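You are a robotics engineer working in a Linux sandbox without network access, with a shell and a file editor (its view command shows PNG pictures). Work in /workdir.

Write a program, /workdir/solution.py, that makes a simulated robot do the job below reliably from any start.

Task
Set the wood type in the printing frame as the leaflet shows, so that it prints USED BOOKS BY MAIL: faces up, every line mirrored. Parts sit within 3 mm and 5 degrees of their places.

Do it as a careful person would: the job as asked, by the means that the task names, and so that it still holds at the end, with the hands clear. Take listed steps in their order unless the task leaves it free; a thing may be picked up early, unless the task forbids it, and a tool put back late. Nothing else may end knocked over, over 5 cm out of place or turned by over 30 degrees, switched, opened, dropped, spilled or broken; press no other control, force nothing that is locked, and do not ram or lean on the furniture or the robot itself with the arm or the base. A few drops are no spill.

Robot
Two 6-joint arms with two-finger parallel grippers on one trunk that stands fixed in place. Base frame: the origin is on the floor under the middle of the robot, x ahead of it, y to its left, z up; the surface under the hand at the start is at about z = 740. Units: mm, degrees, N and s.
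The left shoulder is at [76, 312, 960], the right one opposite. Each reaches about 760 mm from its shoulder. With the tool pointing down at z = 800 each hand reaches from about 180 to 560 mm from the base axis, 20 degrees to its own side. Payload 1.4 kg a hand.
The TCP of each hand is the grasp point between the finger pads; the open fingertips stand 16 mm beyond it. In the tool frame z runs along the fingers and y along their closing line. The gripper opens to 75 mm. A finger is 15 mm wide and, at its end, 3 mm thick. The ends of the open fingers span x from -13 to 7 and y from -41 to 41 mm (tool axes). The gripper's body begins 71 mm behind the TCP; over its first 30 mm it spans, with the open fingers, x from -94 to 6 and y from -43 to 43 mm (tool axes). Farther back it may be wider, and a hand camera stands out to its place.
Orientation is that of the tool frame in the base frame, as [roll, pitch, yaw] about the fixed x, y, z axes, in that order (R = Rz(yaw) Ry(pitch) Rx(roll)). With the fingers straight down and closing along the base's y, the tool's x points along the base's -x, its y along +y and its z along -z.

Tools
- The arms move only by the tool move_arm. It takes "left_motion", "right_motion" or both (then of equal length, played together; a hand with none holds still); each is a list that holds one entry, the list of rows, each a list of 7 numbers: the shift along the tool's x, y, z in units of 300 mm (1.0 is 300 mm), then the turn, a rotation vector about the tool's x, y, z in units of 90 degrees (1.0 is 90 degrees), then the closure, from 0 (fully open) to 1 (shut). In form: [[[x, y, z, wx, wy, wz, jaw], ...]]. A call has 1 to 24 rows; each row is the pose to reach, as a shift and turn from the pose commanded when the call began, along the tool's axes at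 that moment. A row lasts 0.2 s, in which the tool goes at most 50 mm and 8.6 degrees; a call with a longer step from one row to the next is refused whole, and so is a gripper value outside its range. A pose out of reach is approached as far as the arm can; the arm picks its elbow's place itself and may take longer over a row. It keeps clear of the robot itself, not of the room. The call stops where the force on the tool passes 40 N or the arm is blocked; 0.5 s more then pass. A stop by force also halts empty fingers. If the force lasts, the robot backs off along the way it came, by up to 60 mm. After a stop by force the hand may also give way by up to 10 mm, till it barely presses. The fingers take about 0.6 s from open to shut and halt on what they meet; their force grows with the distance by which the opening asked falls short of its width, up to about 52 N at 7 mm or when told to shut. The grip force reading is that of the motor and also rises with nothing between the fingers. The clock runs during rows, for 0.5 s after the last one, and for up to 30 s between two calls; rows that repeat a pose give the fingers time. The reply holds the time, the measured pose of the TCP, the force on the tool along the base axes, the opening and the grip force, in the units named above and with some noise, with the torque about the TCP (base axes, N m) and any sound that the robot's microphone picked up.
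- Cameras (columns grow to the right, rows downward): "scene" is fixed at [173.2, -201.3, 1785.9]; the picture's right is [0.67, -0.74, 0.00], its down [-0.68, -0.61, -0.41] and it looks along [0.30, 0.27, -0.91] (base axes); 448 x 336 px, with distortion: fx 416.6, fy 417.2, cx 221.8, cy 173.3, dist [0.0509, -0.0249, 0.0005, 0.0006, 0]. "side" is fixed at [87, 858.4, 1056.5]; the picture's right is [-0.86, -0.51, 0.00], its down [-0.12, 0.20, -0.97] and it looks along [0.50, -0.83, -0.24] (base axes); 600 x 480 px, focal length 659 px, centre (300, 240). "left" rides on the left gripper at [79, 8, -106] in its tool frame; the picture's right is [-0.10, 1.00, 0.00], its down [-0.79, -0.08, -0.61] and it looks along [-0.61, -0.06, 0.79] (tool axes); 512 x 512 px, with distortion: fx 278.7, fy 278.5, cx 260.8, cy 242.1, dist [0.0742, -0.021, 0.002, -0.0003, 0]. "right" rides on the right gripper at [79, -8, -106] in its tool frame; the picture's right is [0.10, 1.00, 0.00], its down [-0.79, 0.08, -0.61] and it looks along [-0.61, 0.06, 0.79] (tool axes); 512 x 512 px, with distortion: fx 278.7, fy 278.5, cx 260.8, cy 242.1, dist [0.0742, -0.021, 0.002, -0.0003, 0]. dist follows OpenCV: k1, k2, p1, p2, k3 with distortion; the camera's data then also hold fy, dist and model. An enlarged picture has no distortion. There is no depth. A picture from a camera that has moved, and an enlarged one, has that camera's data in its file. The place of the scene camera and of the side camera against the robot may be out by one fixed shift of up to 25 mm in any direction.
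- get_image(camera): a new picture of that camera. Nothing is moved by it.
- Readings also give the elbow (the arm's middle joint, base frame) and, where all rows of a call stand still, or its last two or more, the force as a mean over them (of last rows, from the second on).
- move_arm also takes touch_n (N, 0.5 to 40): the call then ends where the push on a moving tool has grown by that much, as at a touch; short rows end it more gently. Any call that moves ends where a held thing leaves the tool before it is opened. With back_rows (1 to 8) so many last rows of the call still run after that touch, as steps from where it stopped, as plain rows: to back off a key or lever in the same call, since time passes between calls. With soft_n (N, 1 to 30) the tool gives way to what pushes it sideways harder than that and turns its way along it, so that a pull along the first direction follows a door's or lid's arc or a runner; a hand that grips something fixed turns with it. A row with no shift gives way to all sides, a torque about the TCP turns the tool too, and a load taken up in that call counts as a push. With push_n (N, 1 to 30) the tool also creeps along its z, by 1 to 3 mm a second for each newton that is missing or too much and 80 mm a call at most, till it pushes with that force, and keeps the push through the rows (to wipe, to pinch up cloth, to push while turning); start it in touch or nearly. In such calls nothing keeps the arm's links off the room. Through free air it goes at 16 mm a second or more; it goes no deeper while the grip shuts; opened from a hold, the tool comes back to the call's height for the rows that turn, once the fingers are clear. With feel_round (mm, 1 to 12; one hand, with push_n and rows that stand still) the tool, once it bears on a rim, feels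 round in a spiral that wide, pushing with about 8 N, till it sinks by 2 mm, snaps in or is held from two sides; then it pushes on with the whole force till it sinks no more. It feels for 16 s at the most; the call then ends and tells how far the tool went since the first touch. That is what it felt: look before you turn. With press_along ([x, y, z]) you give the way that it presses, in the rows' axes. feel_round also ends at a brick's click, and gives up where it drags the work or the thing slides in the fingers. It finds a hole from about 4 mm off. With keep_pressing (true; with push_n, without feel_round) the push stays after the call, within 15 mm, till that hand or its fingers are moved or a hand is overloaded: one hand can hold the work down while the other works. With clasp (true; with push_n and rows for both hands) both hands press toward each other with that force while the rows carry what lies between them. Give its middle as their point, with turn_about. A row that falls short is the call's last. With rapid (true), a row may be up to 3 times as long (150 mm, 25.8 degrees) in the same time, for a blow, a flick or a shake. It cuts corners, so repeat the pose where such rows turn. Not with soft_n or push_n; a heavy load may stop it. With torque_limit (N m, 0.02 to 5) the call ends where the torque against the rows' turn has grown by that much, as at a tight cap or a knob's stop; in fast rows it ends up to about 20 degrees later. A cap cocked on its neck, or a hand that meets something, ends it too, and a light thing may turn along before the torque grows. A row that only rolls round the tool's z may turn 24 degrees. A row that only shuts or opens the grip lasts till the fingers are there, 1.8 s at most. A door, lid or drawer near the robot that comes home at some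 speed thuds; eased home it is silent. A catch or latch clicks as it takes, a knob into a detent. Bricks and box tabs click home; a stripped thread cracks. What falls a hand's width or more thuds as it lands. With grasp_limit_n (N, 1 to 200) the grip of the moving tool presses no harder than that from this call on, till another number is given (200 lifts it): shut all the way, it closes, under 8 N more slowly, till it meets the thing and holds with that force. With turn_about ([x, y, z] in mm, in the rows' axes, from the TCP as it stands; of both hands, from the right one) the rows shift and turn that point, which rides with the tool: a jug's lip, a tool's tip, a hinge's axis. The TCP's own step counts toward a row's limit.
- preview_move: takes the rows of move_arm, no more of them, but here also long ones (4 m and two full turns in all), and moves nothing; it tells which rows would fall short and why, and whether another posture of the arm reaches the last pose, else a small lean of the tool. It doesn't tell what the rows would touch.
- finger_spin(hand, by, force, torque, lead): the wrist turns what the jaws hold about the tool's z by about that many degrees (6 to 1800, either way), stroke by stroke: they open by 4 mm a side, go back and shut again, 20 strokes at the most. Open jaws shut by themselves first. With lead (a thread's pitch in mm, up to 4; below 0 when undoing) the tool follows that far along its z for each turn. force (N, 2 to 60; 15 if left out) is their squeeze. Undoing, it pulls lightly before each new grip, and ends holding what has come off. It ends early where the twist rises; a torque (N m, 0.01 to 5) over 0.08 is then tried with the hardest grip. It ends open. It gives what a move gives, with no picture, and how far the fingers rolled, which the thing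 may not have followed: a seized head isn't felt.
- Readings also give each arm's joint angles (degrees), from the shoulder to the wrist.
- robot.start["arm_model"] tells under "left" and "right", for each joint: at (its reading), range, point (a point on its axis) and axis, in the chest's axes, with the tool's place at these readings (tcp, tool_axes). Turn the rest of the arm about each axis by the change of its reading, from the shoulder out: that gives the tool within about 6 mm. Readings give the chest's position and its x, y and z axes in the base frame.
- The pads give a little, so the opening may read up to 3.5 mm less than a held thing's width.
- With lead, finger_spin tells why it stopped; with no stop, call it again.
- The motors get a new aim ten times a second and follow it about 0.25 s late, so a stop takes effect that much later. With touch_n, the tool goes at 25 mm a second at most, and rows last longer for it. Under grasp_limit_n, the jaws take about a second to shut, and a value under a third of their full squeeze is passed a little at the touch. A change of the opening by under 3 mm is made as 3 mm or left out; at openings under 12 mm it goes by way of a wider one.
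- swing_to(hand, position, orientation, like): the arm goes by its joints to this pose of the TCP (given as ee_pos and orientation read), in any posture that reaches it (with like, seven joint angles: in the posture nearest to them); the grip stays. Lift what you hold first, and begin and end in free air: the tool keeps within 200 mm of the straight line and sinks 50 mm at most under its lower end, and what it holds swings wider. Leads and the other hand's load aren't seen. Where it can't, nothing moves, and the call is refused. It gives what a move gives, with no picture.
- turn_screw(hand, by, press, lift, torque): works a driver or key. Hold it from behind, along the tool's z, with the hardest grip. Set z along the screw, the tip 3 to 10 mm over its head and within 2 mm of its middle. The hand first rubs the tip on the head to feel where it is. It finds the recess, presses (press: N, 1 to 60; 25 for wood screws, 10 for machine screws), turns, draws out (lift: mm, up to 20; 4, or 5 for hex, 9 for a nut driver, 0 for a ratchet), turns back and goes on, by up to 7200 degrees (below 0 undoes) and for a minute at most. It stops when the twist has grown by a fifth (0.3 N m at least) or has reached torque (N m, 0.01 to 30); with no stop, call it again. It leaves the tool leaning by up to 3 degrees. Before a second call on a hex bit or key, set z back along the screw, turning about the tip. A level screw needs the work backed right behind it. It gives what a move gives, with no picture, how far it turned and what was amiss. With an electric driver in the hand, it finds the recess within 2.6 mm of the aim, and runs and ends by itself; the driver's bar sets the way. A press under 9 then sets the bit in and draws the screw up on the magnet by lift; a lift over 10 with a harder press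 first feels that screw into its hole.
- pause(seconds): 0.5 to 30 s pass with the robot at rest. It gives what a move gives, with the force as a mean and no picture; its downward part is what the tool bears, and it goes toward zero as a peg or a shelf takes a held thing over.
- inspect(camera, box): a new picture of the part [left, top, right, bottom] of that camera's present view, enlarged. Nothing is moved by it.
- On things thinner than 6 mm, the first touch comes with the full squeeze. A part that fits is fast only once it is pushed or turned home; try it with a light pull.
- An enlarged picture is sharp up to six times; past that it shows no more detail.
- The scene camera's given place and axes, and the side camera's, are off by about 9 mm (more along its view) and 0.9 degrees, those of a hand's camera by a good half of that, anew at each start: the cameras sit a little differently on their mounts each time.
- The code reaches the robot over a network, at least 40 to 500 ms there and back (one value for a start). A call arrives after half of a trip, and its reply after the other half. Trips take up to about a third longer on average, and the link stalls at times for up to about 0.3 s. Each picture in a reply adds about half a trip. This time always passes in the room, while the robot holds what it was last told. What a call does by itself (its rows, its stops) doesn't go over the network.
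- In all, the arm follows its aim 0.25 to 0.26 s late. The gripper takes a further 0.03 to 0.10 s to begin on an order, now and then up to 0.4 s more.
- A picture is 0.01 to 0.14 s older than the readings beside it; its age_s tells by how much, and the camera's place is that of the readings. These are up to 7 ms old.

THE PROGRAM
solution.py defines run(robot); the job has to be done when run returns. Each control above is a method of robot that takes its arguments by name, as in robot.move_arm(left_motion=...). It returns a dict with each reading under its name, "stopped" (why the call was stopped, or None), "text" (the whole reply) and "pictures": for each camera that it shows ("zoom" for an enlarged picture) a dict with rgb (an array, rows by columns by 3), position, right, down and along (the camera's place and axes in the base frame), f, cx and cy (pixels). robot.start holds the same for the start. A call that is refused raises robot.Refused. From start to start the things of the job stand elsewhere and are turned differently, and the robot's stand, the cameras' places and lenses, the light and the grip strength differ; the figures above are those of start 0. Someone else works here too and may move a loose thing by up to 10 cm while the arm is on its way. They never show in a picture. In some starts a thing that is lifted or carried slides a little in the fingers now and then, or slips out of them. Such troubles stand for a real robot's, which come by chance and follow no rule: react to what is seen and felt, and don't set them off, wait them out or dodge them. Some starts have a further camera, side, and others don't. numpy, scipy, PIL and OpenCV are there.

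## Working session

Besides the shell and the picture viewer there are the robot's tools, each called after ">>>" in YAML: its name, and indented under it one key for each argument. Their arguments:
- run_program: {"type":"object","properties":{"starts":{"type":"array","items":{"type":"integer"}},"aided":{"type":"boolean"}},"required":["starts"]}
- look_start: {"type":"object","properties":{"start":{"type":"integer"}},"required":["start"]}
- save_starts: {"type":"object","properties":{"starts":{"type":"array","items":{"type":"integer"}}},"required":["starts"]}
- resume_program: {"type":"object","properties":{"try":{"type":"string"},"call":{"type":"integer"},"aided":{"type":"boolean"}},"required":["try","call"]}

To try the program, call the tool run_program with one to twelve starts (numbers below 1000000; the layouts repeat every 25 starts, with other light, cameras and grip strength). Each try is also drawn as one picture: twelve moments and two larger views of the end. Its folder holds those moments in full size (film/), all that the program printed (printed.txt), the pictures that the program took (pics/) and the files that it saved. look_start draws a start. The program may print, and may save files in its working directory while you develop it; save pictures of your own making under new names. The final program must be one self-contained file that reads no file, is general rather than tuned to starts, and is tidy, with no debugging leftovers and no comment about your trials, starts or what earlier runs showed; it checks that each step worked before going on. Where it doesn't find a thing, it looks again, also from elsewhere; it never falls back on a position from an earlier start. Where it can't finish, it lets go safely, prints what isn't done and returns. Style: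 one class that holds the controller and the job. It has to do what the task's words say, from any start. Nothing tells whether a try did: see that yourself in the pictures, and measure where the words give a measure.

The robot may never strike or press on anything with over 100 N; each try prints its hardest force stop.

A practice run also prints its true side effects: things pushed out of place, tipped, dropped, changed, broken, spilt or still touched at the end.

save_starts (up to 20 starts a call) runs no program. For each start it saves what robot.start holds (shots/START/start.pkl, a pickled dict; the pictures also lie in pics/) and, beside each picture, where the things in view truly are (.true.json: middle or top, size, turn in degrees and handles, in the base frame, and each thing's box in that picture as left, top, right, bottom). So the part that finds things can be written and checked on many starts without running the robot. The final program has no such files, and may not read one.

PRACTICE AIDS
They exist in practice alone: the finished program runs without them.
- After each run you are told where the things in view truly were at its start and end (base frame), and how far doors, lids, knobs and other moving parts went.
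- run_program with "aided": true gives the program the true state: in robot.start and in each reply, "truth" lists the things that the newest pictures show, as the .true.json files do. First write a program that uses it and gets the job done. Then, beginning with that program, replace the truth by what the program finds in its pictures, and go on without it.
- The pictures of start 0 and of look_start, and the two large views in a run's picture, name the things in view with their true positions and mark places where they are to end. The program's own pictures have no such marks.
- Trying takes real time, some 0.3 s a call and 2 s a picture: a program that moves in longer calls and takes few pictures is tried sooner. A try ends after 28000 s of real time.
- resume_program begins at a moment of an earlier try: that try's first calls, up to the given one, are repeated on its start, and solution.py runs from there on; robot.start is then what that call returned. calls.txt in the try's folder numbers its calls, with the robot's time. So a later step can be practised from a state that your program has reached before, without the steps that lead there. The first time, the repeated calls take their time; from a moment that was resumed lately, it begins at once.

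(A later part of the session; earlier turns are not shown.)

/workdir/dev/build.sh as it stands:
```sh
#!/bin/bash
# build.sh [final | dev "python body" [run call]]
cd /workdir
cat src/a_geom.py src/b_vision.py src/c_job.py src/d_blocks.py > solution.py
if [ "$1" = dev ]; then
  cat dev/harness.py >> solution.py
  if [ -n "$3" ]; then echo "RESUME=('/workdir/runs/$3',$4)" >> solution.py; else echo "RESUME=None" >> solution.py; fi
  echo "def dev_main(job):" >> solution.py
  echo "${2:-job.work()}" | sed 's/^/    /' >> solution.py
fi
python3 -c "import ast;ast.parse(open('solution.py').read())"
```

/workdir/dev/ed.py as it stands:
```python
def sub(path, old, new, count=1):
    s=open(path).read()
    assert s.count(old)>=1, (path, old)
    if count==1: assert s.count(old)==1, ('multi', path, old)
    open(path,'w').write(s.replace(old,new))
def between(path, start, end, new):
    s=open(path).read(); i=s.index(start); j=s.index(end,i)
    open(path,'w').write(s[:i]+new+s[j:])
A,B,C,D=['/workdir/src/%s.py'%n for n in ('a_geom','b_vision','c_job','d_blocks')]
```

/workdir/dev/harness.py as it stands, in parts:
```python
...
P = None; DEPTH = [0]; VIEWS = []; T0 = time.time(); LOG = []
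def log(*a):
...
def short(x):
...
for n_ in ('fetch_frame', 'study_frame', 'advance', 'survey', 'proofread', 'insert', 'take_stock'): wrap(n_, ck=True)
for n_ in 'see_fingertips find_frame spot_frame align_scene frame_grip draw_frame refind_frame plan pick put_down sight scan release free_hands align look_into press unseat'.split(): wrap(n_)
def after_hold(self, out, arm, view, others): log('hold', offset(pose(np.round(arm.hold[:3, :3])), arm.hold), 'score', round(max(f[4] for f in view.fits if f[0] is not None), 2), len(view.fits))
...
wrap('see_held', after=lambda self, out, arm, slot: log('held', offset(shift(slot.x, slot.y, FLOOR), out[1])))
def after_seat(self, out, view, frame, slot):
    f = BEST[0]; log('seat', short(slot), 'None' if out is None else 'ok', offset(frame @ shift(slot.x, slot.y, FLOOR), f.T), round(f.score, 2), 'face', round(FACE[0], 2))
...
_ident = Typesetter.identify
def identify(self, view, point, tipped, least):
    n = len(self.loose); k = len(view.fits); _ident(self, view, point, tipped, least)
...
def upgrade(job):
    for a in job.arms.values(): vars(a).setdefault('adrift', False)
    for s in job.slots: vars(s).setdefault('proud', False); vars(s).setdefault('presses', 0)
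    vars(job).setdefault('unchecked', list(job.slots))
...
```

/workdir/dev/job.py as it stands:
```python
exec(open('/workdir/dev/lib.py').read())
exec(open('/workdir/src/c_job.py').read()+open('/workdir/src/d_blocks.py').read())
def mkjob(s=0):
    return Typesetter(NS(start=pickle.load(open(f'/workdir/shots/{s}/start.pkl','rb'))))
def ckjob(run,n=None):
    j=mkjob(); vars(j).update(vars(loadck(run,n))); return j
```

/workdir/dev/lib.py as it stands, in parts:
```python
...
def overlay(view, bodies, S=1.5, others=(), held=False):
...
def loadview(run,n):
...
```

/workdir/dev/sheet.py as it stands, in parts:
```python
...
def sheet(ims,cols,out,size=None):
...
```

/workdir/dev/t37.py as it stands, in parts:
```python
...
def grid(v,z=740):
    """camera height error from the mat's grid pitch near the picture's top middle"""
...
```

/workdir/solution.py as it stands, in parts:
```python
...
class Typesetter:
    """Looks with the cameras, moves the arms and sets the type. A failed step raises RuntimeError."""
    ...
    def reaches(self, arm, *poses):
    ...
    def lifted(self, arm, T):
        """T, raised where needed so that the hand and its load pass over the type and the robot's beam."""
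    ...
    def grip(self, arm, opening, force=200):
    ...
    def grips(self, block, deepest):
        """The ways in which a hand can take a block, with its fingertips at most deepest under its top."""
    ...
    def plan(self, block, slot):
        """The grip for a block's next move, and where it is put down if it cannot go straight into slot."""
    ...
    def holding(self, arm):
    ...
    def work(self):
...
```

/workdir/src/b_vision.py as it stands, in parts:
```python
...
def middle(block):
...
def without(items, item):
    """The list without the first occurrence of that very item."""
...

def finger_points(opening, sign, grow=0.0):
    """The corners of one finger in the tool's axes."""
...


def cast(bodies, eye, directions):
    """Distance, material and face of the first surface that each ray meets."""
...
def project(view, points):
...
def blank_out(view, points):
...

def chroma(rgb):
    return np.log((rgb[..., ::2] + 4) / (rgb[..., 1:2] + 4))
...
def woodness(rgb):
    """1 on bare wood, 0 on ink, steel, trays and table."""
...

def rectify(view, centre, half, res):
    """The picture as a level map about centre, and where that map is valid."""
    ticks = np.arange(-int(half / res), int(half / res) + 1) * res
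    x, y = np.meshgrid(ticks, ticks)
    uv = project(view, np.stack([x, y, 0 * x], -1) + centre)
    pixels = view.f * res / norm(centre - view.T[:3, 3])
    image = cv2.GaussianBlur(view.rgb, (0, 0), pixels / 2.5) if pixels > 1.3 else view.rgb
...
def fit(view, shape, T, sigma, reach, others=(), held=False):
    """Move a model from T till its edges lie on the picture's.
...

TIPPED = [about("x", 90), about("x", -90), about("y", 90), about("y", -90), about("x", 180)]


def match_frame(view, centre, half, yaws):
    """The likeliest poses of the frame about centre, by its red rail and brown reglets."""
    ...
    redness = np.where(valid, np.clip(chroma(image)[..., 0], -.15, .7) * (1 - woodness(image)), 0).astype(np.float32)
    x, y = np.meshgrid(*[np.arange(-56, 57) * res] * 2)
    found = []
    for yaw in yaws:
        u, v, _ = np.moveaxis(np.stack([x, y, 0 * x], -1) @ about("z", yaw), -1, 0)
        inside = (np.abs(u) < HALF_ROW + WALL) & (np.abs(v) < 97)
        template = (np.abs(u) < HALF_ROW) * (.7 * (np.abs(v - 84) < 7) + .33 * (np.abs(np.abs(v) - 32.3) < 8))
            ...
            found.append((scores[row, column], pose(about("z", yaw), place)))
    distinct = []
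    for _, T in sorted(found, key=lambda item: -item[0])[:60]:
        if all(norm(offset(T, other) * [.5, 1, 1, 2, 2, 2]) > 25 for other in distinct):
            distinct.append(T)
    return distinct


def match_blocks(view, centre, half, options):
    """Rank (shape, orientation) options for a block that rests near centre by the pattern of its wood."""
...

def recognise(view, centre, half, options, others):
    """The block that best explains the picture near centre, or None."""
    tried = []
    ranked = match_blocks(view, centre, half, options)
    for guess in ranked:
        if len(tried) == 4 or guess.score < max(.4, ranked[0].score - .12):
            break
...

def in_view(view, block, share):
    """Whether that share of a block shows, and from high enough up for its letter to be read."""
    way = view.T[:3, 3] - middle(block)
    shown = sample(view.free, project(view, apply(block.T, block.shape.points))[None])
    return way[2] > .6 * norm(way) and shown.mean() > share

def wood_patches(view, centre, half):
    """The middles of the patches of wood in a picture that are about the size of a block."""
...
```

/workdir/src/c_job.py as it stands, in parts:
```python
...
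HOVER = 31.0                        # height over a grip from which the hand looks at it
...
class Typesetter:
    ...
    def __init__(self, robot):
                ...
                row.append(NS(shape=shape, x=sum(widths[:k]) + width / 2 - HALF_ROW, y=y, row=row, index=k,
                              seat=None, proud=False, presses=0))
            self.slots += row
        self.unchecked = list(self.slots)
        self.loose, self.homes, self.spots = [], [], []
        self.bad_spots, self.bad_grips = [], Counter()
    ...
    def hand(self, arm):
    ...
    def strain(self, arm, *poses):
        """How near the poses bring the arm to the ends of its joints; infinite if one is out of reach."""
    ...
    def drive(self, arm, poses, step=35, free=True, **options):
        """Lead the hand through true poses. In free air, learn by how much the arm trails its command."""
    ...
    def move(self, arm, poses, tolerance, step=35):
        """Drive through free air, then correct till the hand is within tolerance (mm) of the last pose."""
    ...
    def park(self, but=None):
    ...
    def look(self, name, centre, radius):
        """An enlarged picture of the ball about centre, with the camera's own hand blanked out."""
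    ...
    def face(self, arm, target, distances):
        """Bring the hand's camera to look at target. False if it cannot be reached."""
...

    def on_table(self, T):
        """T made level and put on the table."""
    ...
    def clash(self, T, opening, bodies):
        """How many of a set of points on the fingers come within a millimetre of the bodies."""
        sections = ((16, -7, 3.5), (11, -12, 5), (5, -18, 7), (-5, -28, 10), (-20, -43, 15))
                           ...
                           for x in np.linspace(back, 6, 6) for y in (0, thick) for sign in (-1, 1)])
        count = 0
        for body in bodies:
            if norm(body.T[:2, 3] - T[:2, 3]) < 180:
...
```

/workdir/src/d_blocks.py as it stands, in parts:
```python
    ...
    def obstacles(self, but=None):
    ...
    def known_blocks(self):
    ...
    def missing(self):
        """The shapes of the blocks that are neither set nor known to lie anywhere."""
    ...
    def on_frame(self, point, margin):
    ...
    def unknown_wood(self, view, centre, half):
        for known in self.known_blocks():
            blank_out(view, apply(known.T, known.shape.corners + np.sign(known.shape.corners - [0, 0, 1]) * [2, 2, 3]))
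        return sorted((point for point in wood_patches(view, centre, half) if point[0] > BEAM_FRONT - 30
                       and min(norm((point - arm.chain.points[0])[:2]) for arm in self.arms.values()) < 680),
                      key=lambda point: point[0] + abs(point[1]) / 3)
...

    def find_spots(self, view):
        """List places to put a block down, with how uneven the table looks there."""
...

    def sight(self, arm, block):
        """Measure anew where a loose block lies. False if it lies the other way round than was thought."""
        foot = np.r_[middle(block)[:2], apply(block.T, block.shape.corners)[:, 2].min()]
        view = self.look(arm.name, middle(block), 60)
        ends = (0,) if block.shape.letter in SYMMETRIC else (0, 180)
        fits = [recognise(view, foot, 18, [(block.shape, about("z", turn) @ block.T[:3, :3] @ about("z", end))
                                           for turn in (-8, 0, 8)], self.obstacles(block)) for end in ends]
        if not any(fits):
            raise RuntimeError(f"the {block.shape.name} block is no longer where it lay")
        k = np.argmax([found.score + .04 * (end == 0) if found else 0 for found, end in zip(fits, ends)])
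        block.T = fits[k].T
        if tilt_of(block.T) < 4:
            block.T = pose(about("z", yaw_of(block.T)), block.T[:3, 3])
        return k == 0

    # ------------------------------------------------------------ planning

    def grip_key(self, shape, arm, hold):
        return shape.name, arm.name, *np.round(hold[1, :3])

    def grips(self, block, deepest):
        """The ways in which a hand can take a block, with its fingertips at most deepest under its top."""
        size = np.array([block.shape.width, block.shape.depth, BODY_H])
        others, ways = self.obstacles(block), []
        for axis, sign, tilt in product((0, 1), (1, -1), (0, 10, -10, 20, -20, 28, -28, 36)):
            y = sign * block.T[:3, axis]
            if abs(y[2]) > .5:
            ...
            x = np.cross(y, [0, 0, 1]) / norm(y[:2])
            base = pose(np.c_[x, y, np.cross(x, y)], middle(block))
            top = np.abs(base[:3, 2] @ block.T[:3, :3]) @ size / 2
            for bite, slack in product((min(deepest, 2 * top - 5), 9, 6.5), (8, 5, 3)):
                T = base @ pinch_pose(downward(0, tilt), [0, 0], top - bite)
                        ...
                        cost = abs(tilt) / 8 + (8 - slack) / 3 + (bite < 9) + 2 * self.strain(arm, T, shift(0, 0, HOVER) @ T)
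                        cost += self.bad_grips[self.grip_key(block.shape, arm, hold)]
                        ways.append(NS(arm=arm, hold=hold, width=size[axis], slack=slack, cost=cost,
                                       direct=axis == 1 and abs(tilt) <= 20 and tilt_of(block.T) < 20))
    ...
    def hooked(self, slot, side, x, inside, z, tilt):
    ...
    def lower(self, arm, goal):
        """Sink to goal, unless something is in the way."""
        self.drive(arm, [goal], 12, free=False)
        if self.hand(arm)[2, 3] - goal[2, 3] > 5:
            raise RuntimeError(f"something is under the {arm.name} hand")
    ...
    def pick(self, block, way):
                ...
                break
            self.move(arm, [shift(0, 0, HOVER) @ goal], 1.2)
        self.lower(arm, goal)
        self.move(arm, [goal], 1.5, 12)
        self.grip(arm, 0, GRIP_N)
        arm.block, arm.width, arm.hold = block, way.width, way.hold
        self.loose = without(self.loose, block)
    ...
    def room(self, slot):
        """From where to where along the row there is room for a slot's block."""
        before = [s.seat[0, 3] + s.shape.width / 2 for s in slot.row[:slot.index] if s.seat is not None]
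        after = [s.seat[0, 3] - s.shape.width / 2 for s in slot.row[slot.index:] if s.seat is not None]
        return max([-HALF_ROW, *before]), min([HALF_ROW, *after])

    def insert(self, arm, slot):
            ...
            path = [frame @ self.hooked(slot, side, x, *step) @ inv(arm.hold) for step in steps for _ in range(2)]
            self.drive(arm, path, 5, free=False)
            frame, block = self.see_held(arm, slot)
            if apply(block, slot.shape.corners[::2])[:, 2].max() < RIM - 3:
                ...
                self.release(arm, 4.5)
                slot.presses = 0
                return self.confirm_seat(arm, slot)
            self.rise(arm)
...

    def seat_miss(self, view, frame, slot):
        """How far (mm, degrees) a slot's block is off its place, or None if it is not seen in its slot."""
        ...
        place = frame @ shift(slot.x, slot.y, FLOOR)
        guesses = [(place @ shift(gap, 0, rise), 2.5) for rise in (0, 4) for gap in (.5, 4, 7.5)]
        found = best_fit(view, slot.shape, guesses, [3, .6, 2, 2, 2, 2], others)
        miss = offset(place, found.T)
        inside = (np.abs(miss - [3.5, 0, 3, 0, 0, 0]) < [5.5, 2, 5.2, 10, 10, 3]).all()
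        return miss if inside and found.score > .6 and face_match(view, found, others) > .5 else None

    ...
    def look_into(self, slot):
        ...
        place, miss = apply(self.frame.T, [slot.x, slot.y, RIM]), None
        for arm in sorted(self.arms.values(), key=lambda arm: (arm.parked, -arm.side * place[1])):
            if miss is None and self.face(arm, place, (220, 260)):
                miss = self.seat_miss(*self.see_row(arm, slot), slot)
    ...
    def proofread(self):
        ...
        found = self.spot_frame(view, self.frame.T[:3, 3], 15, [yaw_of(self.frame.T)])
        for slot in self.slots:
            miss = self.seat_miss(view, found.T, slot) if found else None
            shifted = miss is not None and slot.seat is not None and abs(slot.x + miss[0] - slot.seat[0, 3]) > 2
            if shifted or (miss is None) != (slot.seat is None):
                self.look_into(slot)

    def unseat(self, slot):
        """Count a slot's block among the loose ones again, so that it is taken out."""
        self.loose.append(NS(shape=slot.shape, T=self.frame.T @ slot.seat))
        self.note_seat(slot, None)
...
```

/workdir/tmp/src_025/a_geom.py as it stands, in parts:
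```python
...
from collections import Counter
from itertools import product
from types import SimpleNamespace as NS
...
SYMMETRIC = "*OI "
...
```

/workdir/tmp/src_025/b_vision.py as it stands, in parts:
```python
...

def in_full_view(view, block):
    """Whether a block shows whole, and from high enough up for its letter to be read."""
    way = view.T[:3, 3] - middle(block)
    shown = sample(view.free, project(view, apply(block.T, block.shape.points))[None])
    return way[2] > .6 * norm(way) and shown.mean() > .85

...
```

```bash
cd /workdir && python3 - <<'E'
exec(open('dev/ed.py').read())
sub(B,'''def rectify(view, centre, half, res):
    """The picture as a level map about centre, and where that map is valid."""
    ticks = np.arange(-int(half / res), int(half / res) + 1) * res
    x, y = np.meshgrid(ticks, ticks)
    uv = project(view, np.stack([x, y, 0 * x], -1) + centre)
''','''def grid(centre, half, res):
    x, y = np.meshgrid(*[np.arange(-int(half / res), int(half / res) + 1) * res] * 2)
    return np.stack([x, y, 0 * x], -1) + centre


def rectify(view, centre, half, res):
    """The picture as a level map about centre, and where that map is valid."""
    uv = project(view, grid(centre, half, res))
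''')
sub(B,'''    x, y = np.meshgrid(*[np.arange(-56, 57) * res] * 2)
    found = []
    for yaw in yaws:
        u, v, _ = np.moveaxis(np.stack([x, y, 0 * x], -1) @ about("z", yaw), -1, 0)
''','''    found = []
    for yaw in yaws:
        u, v, _ = np.moveaxis(grid(0, 141, res) @ about("z", yaw), -1, 0)
''')
sub(B,'''about("y", -90), about("x", 180)]
''','''about("y", -90), about("x", 180)]
ANY_WAY = [about("z", yaw) @ about("x", tilt) @ about("z", spin) for tilt in range(0, 181, 18) for yaw in range(0, 360, 12)
           for spin in np.linspace(0, 360, max(1, 4 * round(5 * np.sin(np.radians(tilt)))), endpoint=False)]
''')
between(B,'def match_blocks(','def recognise(','''def silhouettes(view, level, res, size, blocks):
    """Each block's outline and its bare wood, on level maps that reach size cells about level."""
    eye, side = view.T[:3, 3], 2 * size + 1

    def on_map(T, points):
        way = apply(T, points) - eye
        spot = (eye + way * ((level[2] - eye[2]) / way[:, 2:]) - level)[:, :2] / res + size
        return np.round((spot * 2 + .5) * 16).astype(np.int32)

    outlines, woods = [], []
    for block in blocks:
        canvas = np.zeros((2 * side, 2 * side), np.uint8)
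        cv2.fillConvexPoly(canvas, cv2.convexHull(on_map(block.T, block.shape.corners)), 255, shift=4)
        outlines.append(cv2.resize(canvas, (side, side), interpolation=cv2.INTER_AREA))
        if block.shape.glyph and block.T[:3, 2] @ (eye - block.T[:3, 3]) > BODY_H * 2:
            for z in (BODY_H + 1, TYPE_H):
                letter = [on_map(block.T, np.c_[g, np.full(len(g), z)]) for g in block.shape.glyph]
                cv2.fillPoly(canvas, letter, 0, shift=4)
        woods.append(cv2.resize(canvas, (side, side), interpolation=cv2.INTER_AREA))
    return outlines, woods


def as_rows(images):
    return np.array(images, np.float32).reshape(len(images), -1)


def windows(image, size):
    """Each square of an image that reaches size cells about its middle, as a row."""
    side = 2 * size + 1
    return np.lib.stride_tricks.sliding_window_view(image.astype(np.float32), (side, side)).reshape(-1, side * side)


def ranked(blocks, scores, res):
    """The blocks, each shifted to its best window, the best first."""
    side = round(scores.shape[1] ** .5)
    for k in np.argsort(-scores.max(1)):
        row, column = np.array(divmod(scores[k].argmax(), side)) - side // 2
        yield NS(shape=blocks[k].shape, score=scores[k].max(), T=shift(column * res, row * res, 0) @ blocks[k].T)


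def match_blocks(view, centre, half, options):
    """Rank (shape, orientation) options for a block that rests near centre by the pattern of its wood."""
    res, size, level = 1.25, 34, centre + [0, 0, BODY_H]
    image, valid = rectify(view, level, half + (size + .5) * res, res)
    patches = windows(np.where(valid, woodness(image), .15), size)
    blocks = [NS(shape=shape, T=pose(R, centre - R @ [0, 0, BODY_H / 2])) for shape, R in options]
    for block in blocks:
        block.T[2, 3] += centre[2] - apply(block.T, block.shape.corners)[:, 2].min()
    outlines, woods = silhouettes(view, level, res, size, blocks)
    masks = as_rows([cv2.dilate(outline, np.ones((7, 7))) > 127 for outline in outlines])
    templates = as_rows([cv2.blur(wood, (3, 3)) for wood in woods])
    areas = masks.sum(1, keepdims=True)
    templates = (templates - (templates * masks).sum(1, keepdims=True) / areas) * masks
    spread = masks @ (patches ** 2).T - (masks @ patches.T) ** 2 / areas
    scores = templates @ patches.T / norm(templates, axis=1, keepdims=True) / np.sqrt(np.maximum(spread, .02 * areas))
    return list(ranked(blocks, scores, res))


''')
sub(B,'''    ranked = match_blocks(view, centre, half, options)
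    for guess in ranked:
        if len(tried) == 4 or guess.score < max(.4, ranked[0].score - .12):''','''    guesses = match_blocks(view, centre, half, options)
    for guess in guesses:
        if len(tried) == 4 or guess.score < max(.4, guesses[0].score - .12):''')
sub(B,'''def in_view(''','''def wood_maps(view, centre, half, res, bodies):
    """Level maps about centre: wood (1) or none (-1) in the picture, and where the bodies would show wood."""
    image, valid = rectify(view, centre, half, res)
    way = grid(centre, half, res).reshape(-1, 3) - view.T[:3, 3]
    stuff = cast(bodies, view.T[:3, 3], way / norm(way, axis=1, keepdims=True))[1]
    return (2 * woodness(image) - 1) * valid, (stuff == WOOD).reshape(valid.shape).astype(np.float32)


def recognise_leaning(view, centre, half, shapes, others):
    """The block, lying any way up with its middle near centre, that best explains what the others do not. Or None."""
    res, size = 2, 21
    reach = half + (size + .5) * res
    seen, expected = wood_maps(view, centre, reach, res, others)
    blocks = [NS(shape=shape, T=pose(R, centre - R @ [0, 0, BODY_H / 2])) for shape in shapes for R in ANY_WAY]
    outlines, woods = map(as_rows, silhouettes(view, centre, res, size, blocks))
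    scores = (woods @ windows(seen, size).T - outlines @ windows(seen * expected, size).T) / 255
    seen, expected = wood_maps(view, centre, reach, 1, others)
    tried, found = [], []
    for guess in islice(ranked(blocks, scores, res), 400):
        if len(tried) < 16 and all(b.shape is not guess.shape or norm(offset(b.T, guess.T)[3:]) > 21 for b in tried):
            tried.append(guess)
            block = fit(view, guess.shape, guess.T, [10, 10, 10, 12, 12, 12], 5, others)
            block = fit(view, guess.shape, block.T, [6, 6, 6, 6, 6, 6], 2.5, others)
            change = wood_maps(view, centre, reach, 1, [*others, block])[1] - expected
            block.gain, block.share = (change * seen).sum(), (change * seen).sum() / max(80, np.abs(change * seen).sum())
            found.append(block)
    return found


def in_view(''')
sub(A,'from itertools import product','from itertools import islice, product')
E
cat > dev/t40.py <<'E'
exec(open('/workdir/dev/job.py').read())
run='026_start6'; ims=[]
for n in (761,1284,1409):
  for both in (0,1):
    j=ckjob(run,748); v=loadview(run,n)
    if n==761: v.free[:]=1
    if both: j.note_seat(j.slots[3],None)
    fr=fit(v,j.frame.shape,j.frame.T,[4,4,3,.5,.5,1],5)
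    t=time.time(); F=recognise_leaning(v,np.array([445,25,765.]),26,[b.shape for b in j.slots if b.seat is None],[fr])
    print(n,both,round(fr.score,2),round(time.time()-t,1))
    F.sort(key=lambda b:-b.score)
    for b in F[:5]: print('   ',b.shape.name,middle(b),round(yaw_of(b.T)),round(tilt_of(b.T)),round(b.score,2),round(b.gain),round(b.share,2))
    ims.append(overlay(v,F[:1],1,[fr]))
sheet(ims,3,'/workdir/tmp/show.png')
E
python3 dev/t40.py
```

```text
761 0 0.51 3.1
    U [445.6   25.89 764.67] -60 23 0.84 643 0.97
    U [445.74  26.13 765.16] -60 23 0.82 642 0.97
    U [450.23  38.56 763.84] 138 113 0.61 527 0.85
    U [451.33  37.82 765.22] -45 113 0.58 517 0.84
    U [451.12  38.12 764.27] 61 111 0.54 576 0.83
761 1 0.54 3.4
    U [446.51  44.05 762.03] -114 112 0.53 860 0.88
    U [441.91  41.97 766.87] -149 27 0.5 753 0.91
    U [441.54  40.85 764.31] 32 30 0.48 758 0.93
    U [447.05  44.5  763.37] 66 111 0.44 864 0.87
    S [443.39  42.5  766.9 ] -148 30 0.4 786 0.92
1284 0 0.56 4.1
    U [444.43  20.14 763.55] -60 23 0.64 576 0.74
    U [444.41  20.18 763.53] -60 23 0.63 576 0.74
    U [444.06  21.17 762.29] 121 24 0.54 573 0.75
    U [444.02  20.07 765.96] -60 25 0.54 547 0.72
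    U [443.1   22.65 766.28] -60 16 0.5 540 0.7
1284 1 0.69 4.5
    S [432.57  41.62 765.61] -62 30 0.54 527 0.92
    U [444.4   20.18 763.57] -60 23 0.51 516 0.55
    U [442.02  25.19 768.69] -61 19 0.5 449 0.44
    U [444.85  18.83 764.62] -61 27 0.41 513 0.63
    U [442.47  24.9  770.9 ] 119 20 0.39 411 0.38
1409 0 0.59 4.1
    U [444.7   20.31 763.56] -59 23 0.68 567 0.75
    U [444.71  20.29 763.56] -59 23 0.66 567 0.75
    U [444.7   20.3  763.57] -59 23 0.66 567 0.75
    U [442.55  25.01 770.97] 120 20 0.47 469 0.55
    U [444.11  19.23 762.28] -41 48 0.44 340 0.52
1409 1 0.72 3.6
    S [430.96  44.48 766.49] 120 15 0.56 390 0.84
    S [432.46  42.2  766.17] -61 29 0.53 509 0.92
    U [444.67  20.34 763.59] -59 23 0.52 472 0.52
    U [444.81  19.68 764.94] -59 25 0.45 485 0.58
    U [442.54  25.03 771.  ] 120 20 0.37 360 0.34
```

```bash
cd /workdir && python3 - <<'E'
exec(open('dev/ed.py').read())
sub(B,'''    tried, found = [], []
    for guess in islice''','''    tried, found = [], []
    for guess in islice''')
between(B,'''            change = wood_maps(view''','def in_view(','''            gains = (wood_maps(view, centre, reach, 1, [*others, block])[1] - expected) * seen
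            block.gain = gains.sum()
            if block.score > .45 and block.gain > .55 * max(80, np.abs(gains).sum()):
                found.append(block)
    most = max((block.gain for block in found), default=0)
    best = max(found, key=lambda block: block.score + block.gain / most, default=None)
    if best and not best.shape.glyph and best.T[2, 2] < 0:
        best.T = best.T @ pose(about("x", 180), [0, 0, BODY_H])
    return best


def oddest_point(view, frame):
    """The place on the frame where the picture differs most from the model."""
    level = frame.T[:3, 3] + [0, 0, RIM + 8]
    seen, expected = wood_maps(view, level, 140, 1.5, [frame])
    odd = cv2.erode(np.clip(seen * (1 - 2 * expected), 0, 1).astype(np.float32), np.ones((2, 2)))
    return grid(level, 140, 1.5).reshape(-1, 3)[cv2.GaussianBlur(odd, (0, 0), 8).argmax()]


''')
sub(B,'''def in_view(view, block, share):
    """Whether that share of a block shows, and from high enough up for its letter to be read."""''','''def in_full_view(view, block):
    """Whether a block shows whole, and from high enough up for its letter to be read."""''')
sub(B,"shown.mean() > share","shown.mean() > .85")

between(D,'    def identify(self','    def find_spots(','''    def admit(self, block):
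        """Add a block to the loose ones, unless one is known at its place."""
        fresh = all(norm(middle(block) - middle(known)) > 12 for known in self.known_blocks())
        if fresh:
            self.loose.append(block)
        return fresh

    def identify(self, view, point, tipped, least):
        """Note the block that lies flat at point, if it is one of those missing and fits at least that well."""
        options = [(shape, about("z", yaw) @ R) for shape in distinct(self.missing())
                   for R in (TIPPED if tipped else [np.eye(3)]) for yaw in range(0, 360, 9)]
        found = options and recognise(view, point + [0, 0, 2], 20, options, self.obstacles())
        if found and found.score > least and in_full_view(view, found):
            self.admit(found)

    def search(self, view, point, shapes, but=None):
        """The block of one of these shapes that lies near point, however it leans. Or None."""
        for block in without(self.loose, but):
            blank_block(view, block)
        frame = fit(view, self.frame.shape, self.frame.T @ self.frame.drift, [4, 4, 3, .5, .5, 1], 6)
        return recognise_leaning(view, point, 28, shapes, [frame])

    def rummage(self, points):
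        """Look from close by at places that are not accounted for: a fallen block may lean on something there."""
        for point in points:
            if any(norm((point - other)[:2]) < 25 for other in self.searched + [middle(b) for b in self.loose]):
                continue
            self.searched.append(point)
            for arm in self.nearest_arms(point):
                if self.missing() and self.face(arm, point, (200, 250)):
                    found = self.search(self.look(arm.name, point, 75), point, distinct(self.missing()))
                    if found and self.admit(found):
                        break

    def scan(self, name, centre, half, least):
        """Look closely at the wood that a camera shows within half of centre: for upright blocks, then for tipped ones.

        Gives the places of the wood that is left over.
        """
        for tipped in (False, True, None):
            patches = self.unknown_wood(self.look(name, centre, half), centre, half) if self.missing() else []
            if tipped is None:
                return [point + [0, 0, BODY_H] for point in patches]
            while patches and self.missing():
                group = [point for point in patches if norm(point - patches[0]) < 118]
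                aim = (np.min(group, 0) + np.max(group, 0)) / 2
                view = self.look(name, aim + [0, 0, BODY_H], 95)
                tried = []
                for _ in range(14):
                    fresh = [point for point in self.unknown_wood(view, aim, 95) if norm(point - aim) < 80
                             and all(norm(point - other) > 8 for other in tried)]
                    if not fresh:
                        break
                    tried.append(fresh[0])
                    self.identify(view, fresh[0], tipped, least)
                patches = [point for point in patches[1:] if norm(point - aim) > 65]

    def search_frame(self):
        """Look for missing blocks on the frame, where the picture from above shows something amiss."""
        for _ in self.missing()[:3]:
            self.park()
            view = self.look("scene", self.frame.T[:3, 3], 160)
            for block in self.loose:
                blank_block(view, block)
            self.rummage([oddest_point(view, fit(view, self.frame.shape, self.frame.T, [4, 4, 3, 1, 1, 1], 5))])

    def survey(self):
        """Find all loose blocks: from above, then with the hands' cameras, then once more and less strictly."""
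        before, self.loose, self.searched = self.loose, [], []
        table_middle = np.array([430, 0, self.table])
        self.park()
        self.find_spots(self.look("scene", table_middle, 420))
        left_over = self.scan("scene", table_middle, 600, .78)
        if self.homes:
            self.search_frame()
            self.rummage(left_over[:3])
        for arm, (x, y) in product(self.arms.values(), ((330, 60), (560, 80), (590, 290), (560, 450), (330, 300))):
            centre = np.array([x, y * arm.side, self.table])
            if self.missing() and self.face(arm, centre, (330, 270)):
                left_over += self.scan(arm.name, centre, 190, .72)
        self.rummage(left_over)
        self.park()
        self.scan("scene", table_middle, 600, .6)
        self.homes = self.homes or [middle(block) for block in self.loose]
        for block in self.loose:
            if block.shape.letter in SYMMETRIC and tilt_of(block.T) < 45:
                earlier = [b for b in before if b.shape is block.shape and norm(middle(b) - middle(block)) < 130]
                if block.T[:3, 1] @ (earlier[0].T[:3, 1] if earlier else [1, 0, 0]) < 0:
                    block.T = block.T @ pose(about("z", 180))

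''')
sub(D,'''            blank_out(view, apply(known.T, known.shape.corners + np.sign(known.shape.corners - [0, 0, 1]) * [2, 2, 3]))
        return sorted((point for point in wood_patches(view, centre, half) if point[0] > BEAM_FRONT - 30
''','''            blank_block(view, known)
        return sorted((point for point in wood_patches(view, centre, half)
                       if point[0] > BEAM_FRONT - 30 and not self.on_frame(point, 0)
''')
sub(B,'''def chroma(rgb):''','''def blank_block(view, block):
    corners = block.shape.corners
    blank_out(view, apply(block.T, corners + np.sign(corners - [0, 0, 1]) * [2, 2, 3]))


def chroma(rgb):''')
sub(B,'''def finger_points(''','''def distinct(items):
    return list({id(item): item for item in items}.values())


def finger_points(''')
sub(B,'''    distinct = []
    for _, T in sorted(found, key=lambda item: -item[0])[:60]:
        if all(norm(offset(T, other) * [.5, 1, 1, 2, 2, 2]) > 25 for other in distinct):
            distinct.append(T)
    return distinct
''','''    unlike = []
    for _, T in sorted(found, key=lambda item: -item[0])[:60]:
        if all(norm(offset(T, other) * [.5, 1, 1, 2, 2, 2]) > 25 for other in unlike):
            unlike.append(T)
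    return unlike
''')
between(D,'    def sight(self','    # ------------------------------------------------------------ planning','''    def sight(self, arm, block):
        """Measure anew where a loose block lies. False if it is turned otherwise than was thought."""
        foot = np.r_[middle(block)[:2], apply(block.T, block.shape.corners)[:, 2].min()]
        view = self.look(arm.name, middle(block), 60)
        ends = (0,) if block.shape.letter in SYMMETRIC else (0, 180)
        fits = [recognise(view, foot, 18, [(block.shape, about("z", turn) @ block.T[:3, :3] @ about("z", end))
                                           for turn in (-8, 0, 8)], self.obstacles(block)) for end in ends]
        scores = [found.score + .04 * (end == 0) if found else 0 for found, end in zip(fits, ends)]
        best = fits[np.argmax(scores)]
        if max(scores) < .8:
            found = self.search(view, middle(block), [block.shape], block)
            if found and found.score > max(scores):
                best = found
                if block.shape.letter in SYMMETRIC and found.T[:3, 1] @ block.T[:3, 1] < 0:
                    found.T = found.T @ pose(about("z", 180))
        if not best:
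            raise RuntimeError(f"the {block.shape.name} block is no longer where it lay")
        turned, block.T = norm(offset(block.T, best.T)[3:]), best.T
        if tilt_of(block.T) < 4:
            block.T = pose(about("z", yaw_of(block.T)), block.T[:3, 3])
        return turned < 15

''')
sub(D,'''        size = np.array([block.shape.width, block.shape.depth, BODY_H])
        others, ways = self.obstacles(block), []
        for axis, sign, tilt in product((0, 1), (1, -1), (0, 10, -10, 20, -20, 28, -28, 36)):
''','''        size = np.array([block.shape.width, block.shape.depth, BODY_H + 2 * bool(block.shape.glyph)])
        others, ways = self.obstacles(block), []
        for axis, sign, tilt in product(range(3), (1, -1), (0, 10, -10, 20, -20, 28, -28, 36)):
''')
sub(D,'''            base = pose(np.c_[x, y, np.cross(x, y)], middle(block))
            top = np.abs(base[:3, 2] @ block.T[:3, :3]) @ size / 2
''','''            base = pose(np.c_[x, y, np.cross(x, y)], apply(block.T, [0, 0, (size[2] if axis == 2 else BODY_H) / 2]))
            top = apply(inv(base) @ block.T, block.shape.corners)[:, 2].max()
''')
sub(D,'''                        cost += self.bad_grips[self.grip_key(block.shape, arm, hold)]
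                        ways.append''','''                        cost += self.bad_grips[self.grip_key(block.shape, arm, hold)] + 12 * (axis == 2)
                        ways.append''')
sub(D,'''            self.move(arm, [shift(0, 0, HOVER) @ goal], 1.2)
        self.lower(arm, goal)
''','''            self.move(arm, [shift(0, 0, HOVER) @ goal], 1.2)
        if self.clash(goal, way.width + 2 * way.slack, self.obstacles(block)) > 4:
            return False
        self.lower(arm, goal)
''')
sub(D,'''        self.drive(arm, [goal], 12, free=False)
        if self.hand(arm)[2, 3] - goal[2, 3] > 5:''','''        self.drive(arm, [goal @ shift(0, 0, -14), goal], 12, free=False)
        if self.hand(arm)[2, 3] - goal[2, 3] > 5:''')
sub(C,'''        count = 0
        for body in bodies:''','''        count = (points[:, 2] < self.table + 1).sum()
        for body in bodies:''')
sub(C,'''come within a millimetre of the bodies."""''','''come within a millimetre of the table or the bodies."""''')
sub(C,'''    def on_table(self, T):''','''    def nearest_arms(self, point):
        """The arms: first one that is at work, or else the one on the side of point."""
        return sorted(self.arms.values(), key=lambda arm: (arm.parked, -arm.side * point[1]))

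    def on_table(self, T):''')
sub(D,'''        for arm in sorted(self.arms.values(), key=lambda arm: (arm.parked, -arm.side * place[1])):
''','''        for arm in self.nearest_arms(place):
''')
sub(C,"self.loose, self.homes, self.spots = [], [], []","self.loose, self.homes, self.spots, self.searched = [], [], [], []")
sub(D,'''slot.row[slot.index:] if s.seat is not None]
        return max''','''slot.row[slot.index + 1:] if s.seat is not None]
        return max''')
sub(D,'''    def seat_miss(self, view, frame, slot):''','''    def seat_miss(self, view, frame, slot, least=.6):''')
sub(D,'''        guesses = [(place @ shift(gap, 0, rise), 2.5) for rise in (0, 4) for gap in (.5, 4, 7.5)]
''','''        spare = self.room(slot)[1] - slot.x - slot.shape.width / 2
        guesses = [(place @ shift(gap, 0, rise), 2.5) for rise in (0, 4) for gap in (.5, 4, 7.5) if gap < max(1, spare)]
''')
sub(D,"inside and found.score > .6 and","inside and found.score > least and")
sub(D,'''        for slot in self.slots:
            miss = self.seat_miss(view, found.T, slot) if found else None
            shifted = miss is not None and slot.seat is not None and abs(slot.x + miss[0] - slot.seat[0, 3]) > 2
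            if shifted or (miss is None) != (slot.seat is None):
                self.look_into(slot)
''','''        for slot in self.slots:
            miss = self.seat_miss(view, found.T, slot, .8) if found else None
            if slot.seat is None:
                expected = miss is None and not slot.tried
            else:
                expected = miss is not None and abs(slot.x + miss[0] - slot.seat[0, 3]) < 2
            if not expected:
                self.look_into(slot)
''')
sub(C,"seat=None, proud=False, presses=0))","seat=None, tried=False, proud=False, presses=0))")
sub(D,'''            self.drive(arm, path, 5, free=False)
''','''            slot.tried, slot.presses = True, 0
            self.drive(arm, path, 5, free=False)
''')
sub(D,'''                slot.presses = 0
                return self.confirm''','''                return self.confirm''')
H='/workdir/dev/harness.py'
sub(H,"vars(s).setdefault('presses', 0)","vars(s).setdefault('presses', 0); vars(s).setdefault('tried', s.seat is not None)")
sub(H,"align look_into press unseat'","align look_into press unseat rummage search search_frame'")
sub(H,"def after_seat(self, out, view, frame, slot):","def after_seat(self, out, view, frame, slot, *a):")
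E
grep -n "def run" -A18 dev/harness.py | head -30
```

```text
94:def run(robot):
95-    global P
96-    P = Proxy(robot, RESUME[1] if RESUME else 0)
97-    if RESUME:
98-        job = Typesetter.__new__(Typesetter); vars(job).update(pickle.load((gzip.open if open(fn := f'{RESUME[0]}/ck_{RESUME[1]}.pkl', 'rb').read(1) == b'\x1f' else open)(fn, 'rb'))); job.robot = P; upgrade(job)
99-    else:
100-        job = Typesetter(P)
101-    try:
102-        dev_main(job)
103-    except Exception:
104-        print(traceback.format_exc()[-900:]); log(traceback.format_exc())
105-    checkpoint(job, 'end'); flush(True)
106-    print('set', sum(s.seat is not None for s in job.slots), 'real', round(time.time() - T0), 's; calls', P.n, '; mishaps', sum('!!' in l for l in LOG))
107-
108-def upgrade(job):
109-    for a in job.arms.values(): vars(a).setdefault('adrift', False)
110-    for s in job.slots: vars(s).setdefault('proud', False); vars(s).setdefault('presses', 0); vars(s).setdefault('tried', s.seat is not None)
111-    vars(job).setdefault('unchecked', list(job.slots))
112-    for key, shape in job.shapes.items():
```

```bash
cd /workdir && cat >> dev/harness.py <<'E'

class Enough(Exception): pass
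def stress(job, p=.3, minutes=70, frame_share=.7):
    global MISHAPS
    MISHAPS = 60
    rng = np.random.default_rng(int(abs(job.arms['left'].read[0, 3]) * 1000) + int(time.time()) % 1000)
    plain = Typesetter.travel
    def travel(self, arm, goal, tolerance=4):
        if time.time() - T0 > minutes * 60: raise Enough()
        if arm.block and self.holding(arm) and rng.random() < p and P.n - getattr(P.r, 'x', LAST)[0] > 5:
            for _ in range(40):
                if rng.random() < frame_share or not self.loose:
                    filled = [s for s in self.slots if s.seat is not None]
                    s = self.slots[rng.integers(min(18, len(filled) + 3))]
                    where = apply(self.frame.T, [s.x + rng.normal() * 18, s.y + rng.normal() * 18, 0])
                else:
                    where = middle(self.loose[rng.integers(len(self.loose))]) + rng.normal(size=3) * 20
                R = about('z', rng.normal() * rng.choice([3, 35])) @ goal[:3, :3]
                T = self.lifted(arm, pose(R, np.r_[where[:2], self.table]))
                if self.reaches(arm, T):
                    plain(self, arm, T, 8)
                    log('DROP', short(arm.block.shape), short(self.hand(arm) @ arm.hold), 'in frame', apply(inv(self.frame.T), self.hand(arm)[:3, 3]))
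                    self.grip(arm, arm.width + 8); self.grip(arm, 0); LAST[0] = P.n
                    raise RuntimeError('dropped ' + arm.block.shape.name)
        return plain(self, arm, goal, tolerance)
    Typesetter.travel = travel
    try: job.work()
    except Enough: print('time is up')
LAST = [0]
E
sed -i 's/getattr(P.r, .x., LAST)\[0\]/LAST[0]/' dev/harness.py
dev/build.sh dev 'stress(job)'; python3 -m pyflakes solution.py 2>/dev/null | head; cat > dev/t41.py <<'E'
exec(open('/workdir/dev/job.py').read())
j=ckjob('026_start6',748)
for s in j.slots: s.tried=True
v=loadview('026_start6',746)
fr=fit(v,j.frame.shape,j.frame.T,[4,4,3,1,1,1],5); t=time.time(); print(oddest_point(v,fr),time.time()-t)
j.note_seat(j.slots[3],None)
v=loadview('026_start6',1284); b=j.search(v,np.array([445,25,765.]),[j.slots[4].shape]); print(middle(b),tilt_of(b.T))
j.note_seat(j.slots[3],np.zeros(6)); j.loose=[b]
for w in j.grips(b,15)[:4]: print(w.arm.name,w.cost,w.slack,w.width,w.hold[:3,3])
t=time.time(); p=j.plan(b,j.slots[4]); print(p.cost,p.rest,time.time()-t)
E
python3 dev/t41.py
```

```text
[456.65  31.38 765.83] 0.15362548828125Traceback (most recent call last):
  File "/workdir/dev/t41.py", line 7, in <module>
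    v=loadview('026_start6',1284); b=j.search(v,np.array([445,25,765.]),[j.slots[4].shape]); print(middle(b),tilt_of(b.T))
                                                                                                   ~~~~~~^^^
  File "<string>", line 71, in middle
AttributeError: 'NoneType' object has no attribute 'T'
```

```bash
cd /workdir && sed -i 's/block.gain > .55 \* max/block.gain > .4 * max/' src/b_vision.py && python3 dev/t41.py && dev/build.sh dev 'stress(job)'
```

```text
[456.65  31.38 765.83] 0.14626598358154297
[444.4   20.17 763.58] 23.153177793171274
left 0.0 8 28.0 [-5.93  0.   32.46]
left 1.2323130843766026 8 28.0 [ 1.93 -0.   32.46]
left 1.25 8 28.0 [-2.08  0.   34.14]
right 1.2916391431170429 8 28.0 [-2.08  0.   34.14]
5.270342871005454 [[  0.5    0.87   0.   324.  ]
 [ -0.87   0.5   -0.   188.  ]
 [  0.    -0.     1.   740.05]
 [  0.     0.     0.     1.  ]] 1.914381504058838
```

```bash
cd /workdir && python3 - <<'E'
exec(open('dev/ed.py').read())
between(D,'    def grips(self','    def hooked(self','''    def grips(self, block, deepest):
        """The ways in which a hand can take a block, with its fingertips at most deepest under its top."""
        size = np.array([block.shape.width, block.shape.depth, BODY_H])
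        others, ways = self.obstacles(block), []
        for axis, sign, tilt in product(range(3), (1, -1), (0, 10, -10, 20, -20, 28, -28, 36)):
            y = sign * block.T[:3, axis]
            if abs(y[2]) > .6:
                continue
            x = np.cross(y, [0, 0, 1]) / norm(y[:2])
            width = TYPE_H if axis == 2 and block.shape.glyph else size[axis]
            base = pose(np.c_[x, y, np.cross(x, y)], apply(block.T, [0, 0, (width if axis == 2 else BODY_H) / 2]))
            up = base[:3, 2] @ block.T[:3, :3]
            top = (size / 2 / np.maximum(np.abs(up), 1e-6)).min()
            peak = apply(inv(base) @ block.T, np.sign(up) * size / 2 + [0, 0, BODY_H / 2]) * (np.abs(up).max() < .97)
            spots = [(0, top)] + [(peak[0] / 2, (top + peak[2]) / 2)] * bool(peak.any())
            for (along, height), bite, slack in product(spots, (min(deepest, 2 * top - 5), 9, 6.5), (8, 5, 3)):
                T = base @ pinch_pose(downward(0, tilt), [along, 0], height - bite)
                if not self.clash(T, width + 2 * slack, others):
                    hold = inv(T) @ block.T
                    for arm in self.arms.values():
                        cost = abs(tilt) / 8 + (8 - slack) / 3 + (bite < 9) + 2 * bool(along) + 12 * (axis == 2)
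                        cost += 2 * self.strain(arm, T, shift(0, 0, HOVER) @ T) + self.bad_grips[self.grip_key(block.shape, arm, hold)]
                        ways.append(NS(arm=arm, hold=hold, width=width, slack=slack, cost=cost,
                                       direct=axis == 1 and abs(tilt) <= 20 and tilt_of(block.T) < 14))
                    break
        return sorted((way for way in ways if way.cost < np.inf), key=lambda way: way.cost)

''')
E
python3 dev/t41.py && dev/build.sh dev 'stress(job)'
```

```text
[456.65  31.38 765.83] 0.128340482711792
[444.4   20.17 763.58] 23.153177793171274
left 3.256130896855466 8 28.0 [ 0.38  0.   32.27]
left 4.25 8 28.0 [ 4.1   0.   32.85]
left 4.355173169469213 8 28.0 [-4.38 -0.   32.27]
right 4.877154133776578 8 28.0 [ 4.1   0.   32.85]
8.52647376786092 [[  0.5    0.87   0.   324.  ]
 [ -0.87   0.5   -0.   188.  ]
 [  0.    -0.     1.   740.05]
 [  0.     0.     0.     1.  ]] 2.2822048664093018
```

```bash
cd /workdir && python3 - <<'E'
exec(open('dev/ed.py').read())
sub(D,"+ 2 * bool(along) + 12 * (axis == 2)","+ 2 * bool(along) + 5 * abs(y[2]) + 12 * (axis == 2)")
E
dev/build.sh dev 'stress(job)'
```

```text
(no output)
```

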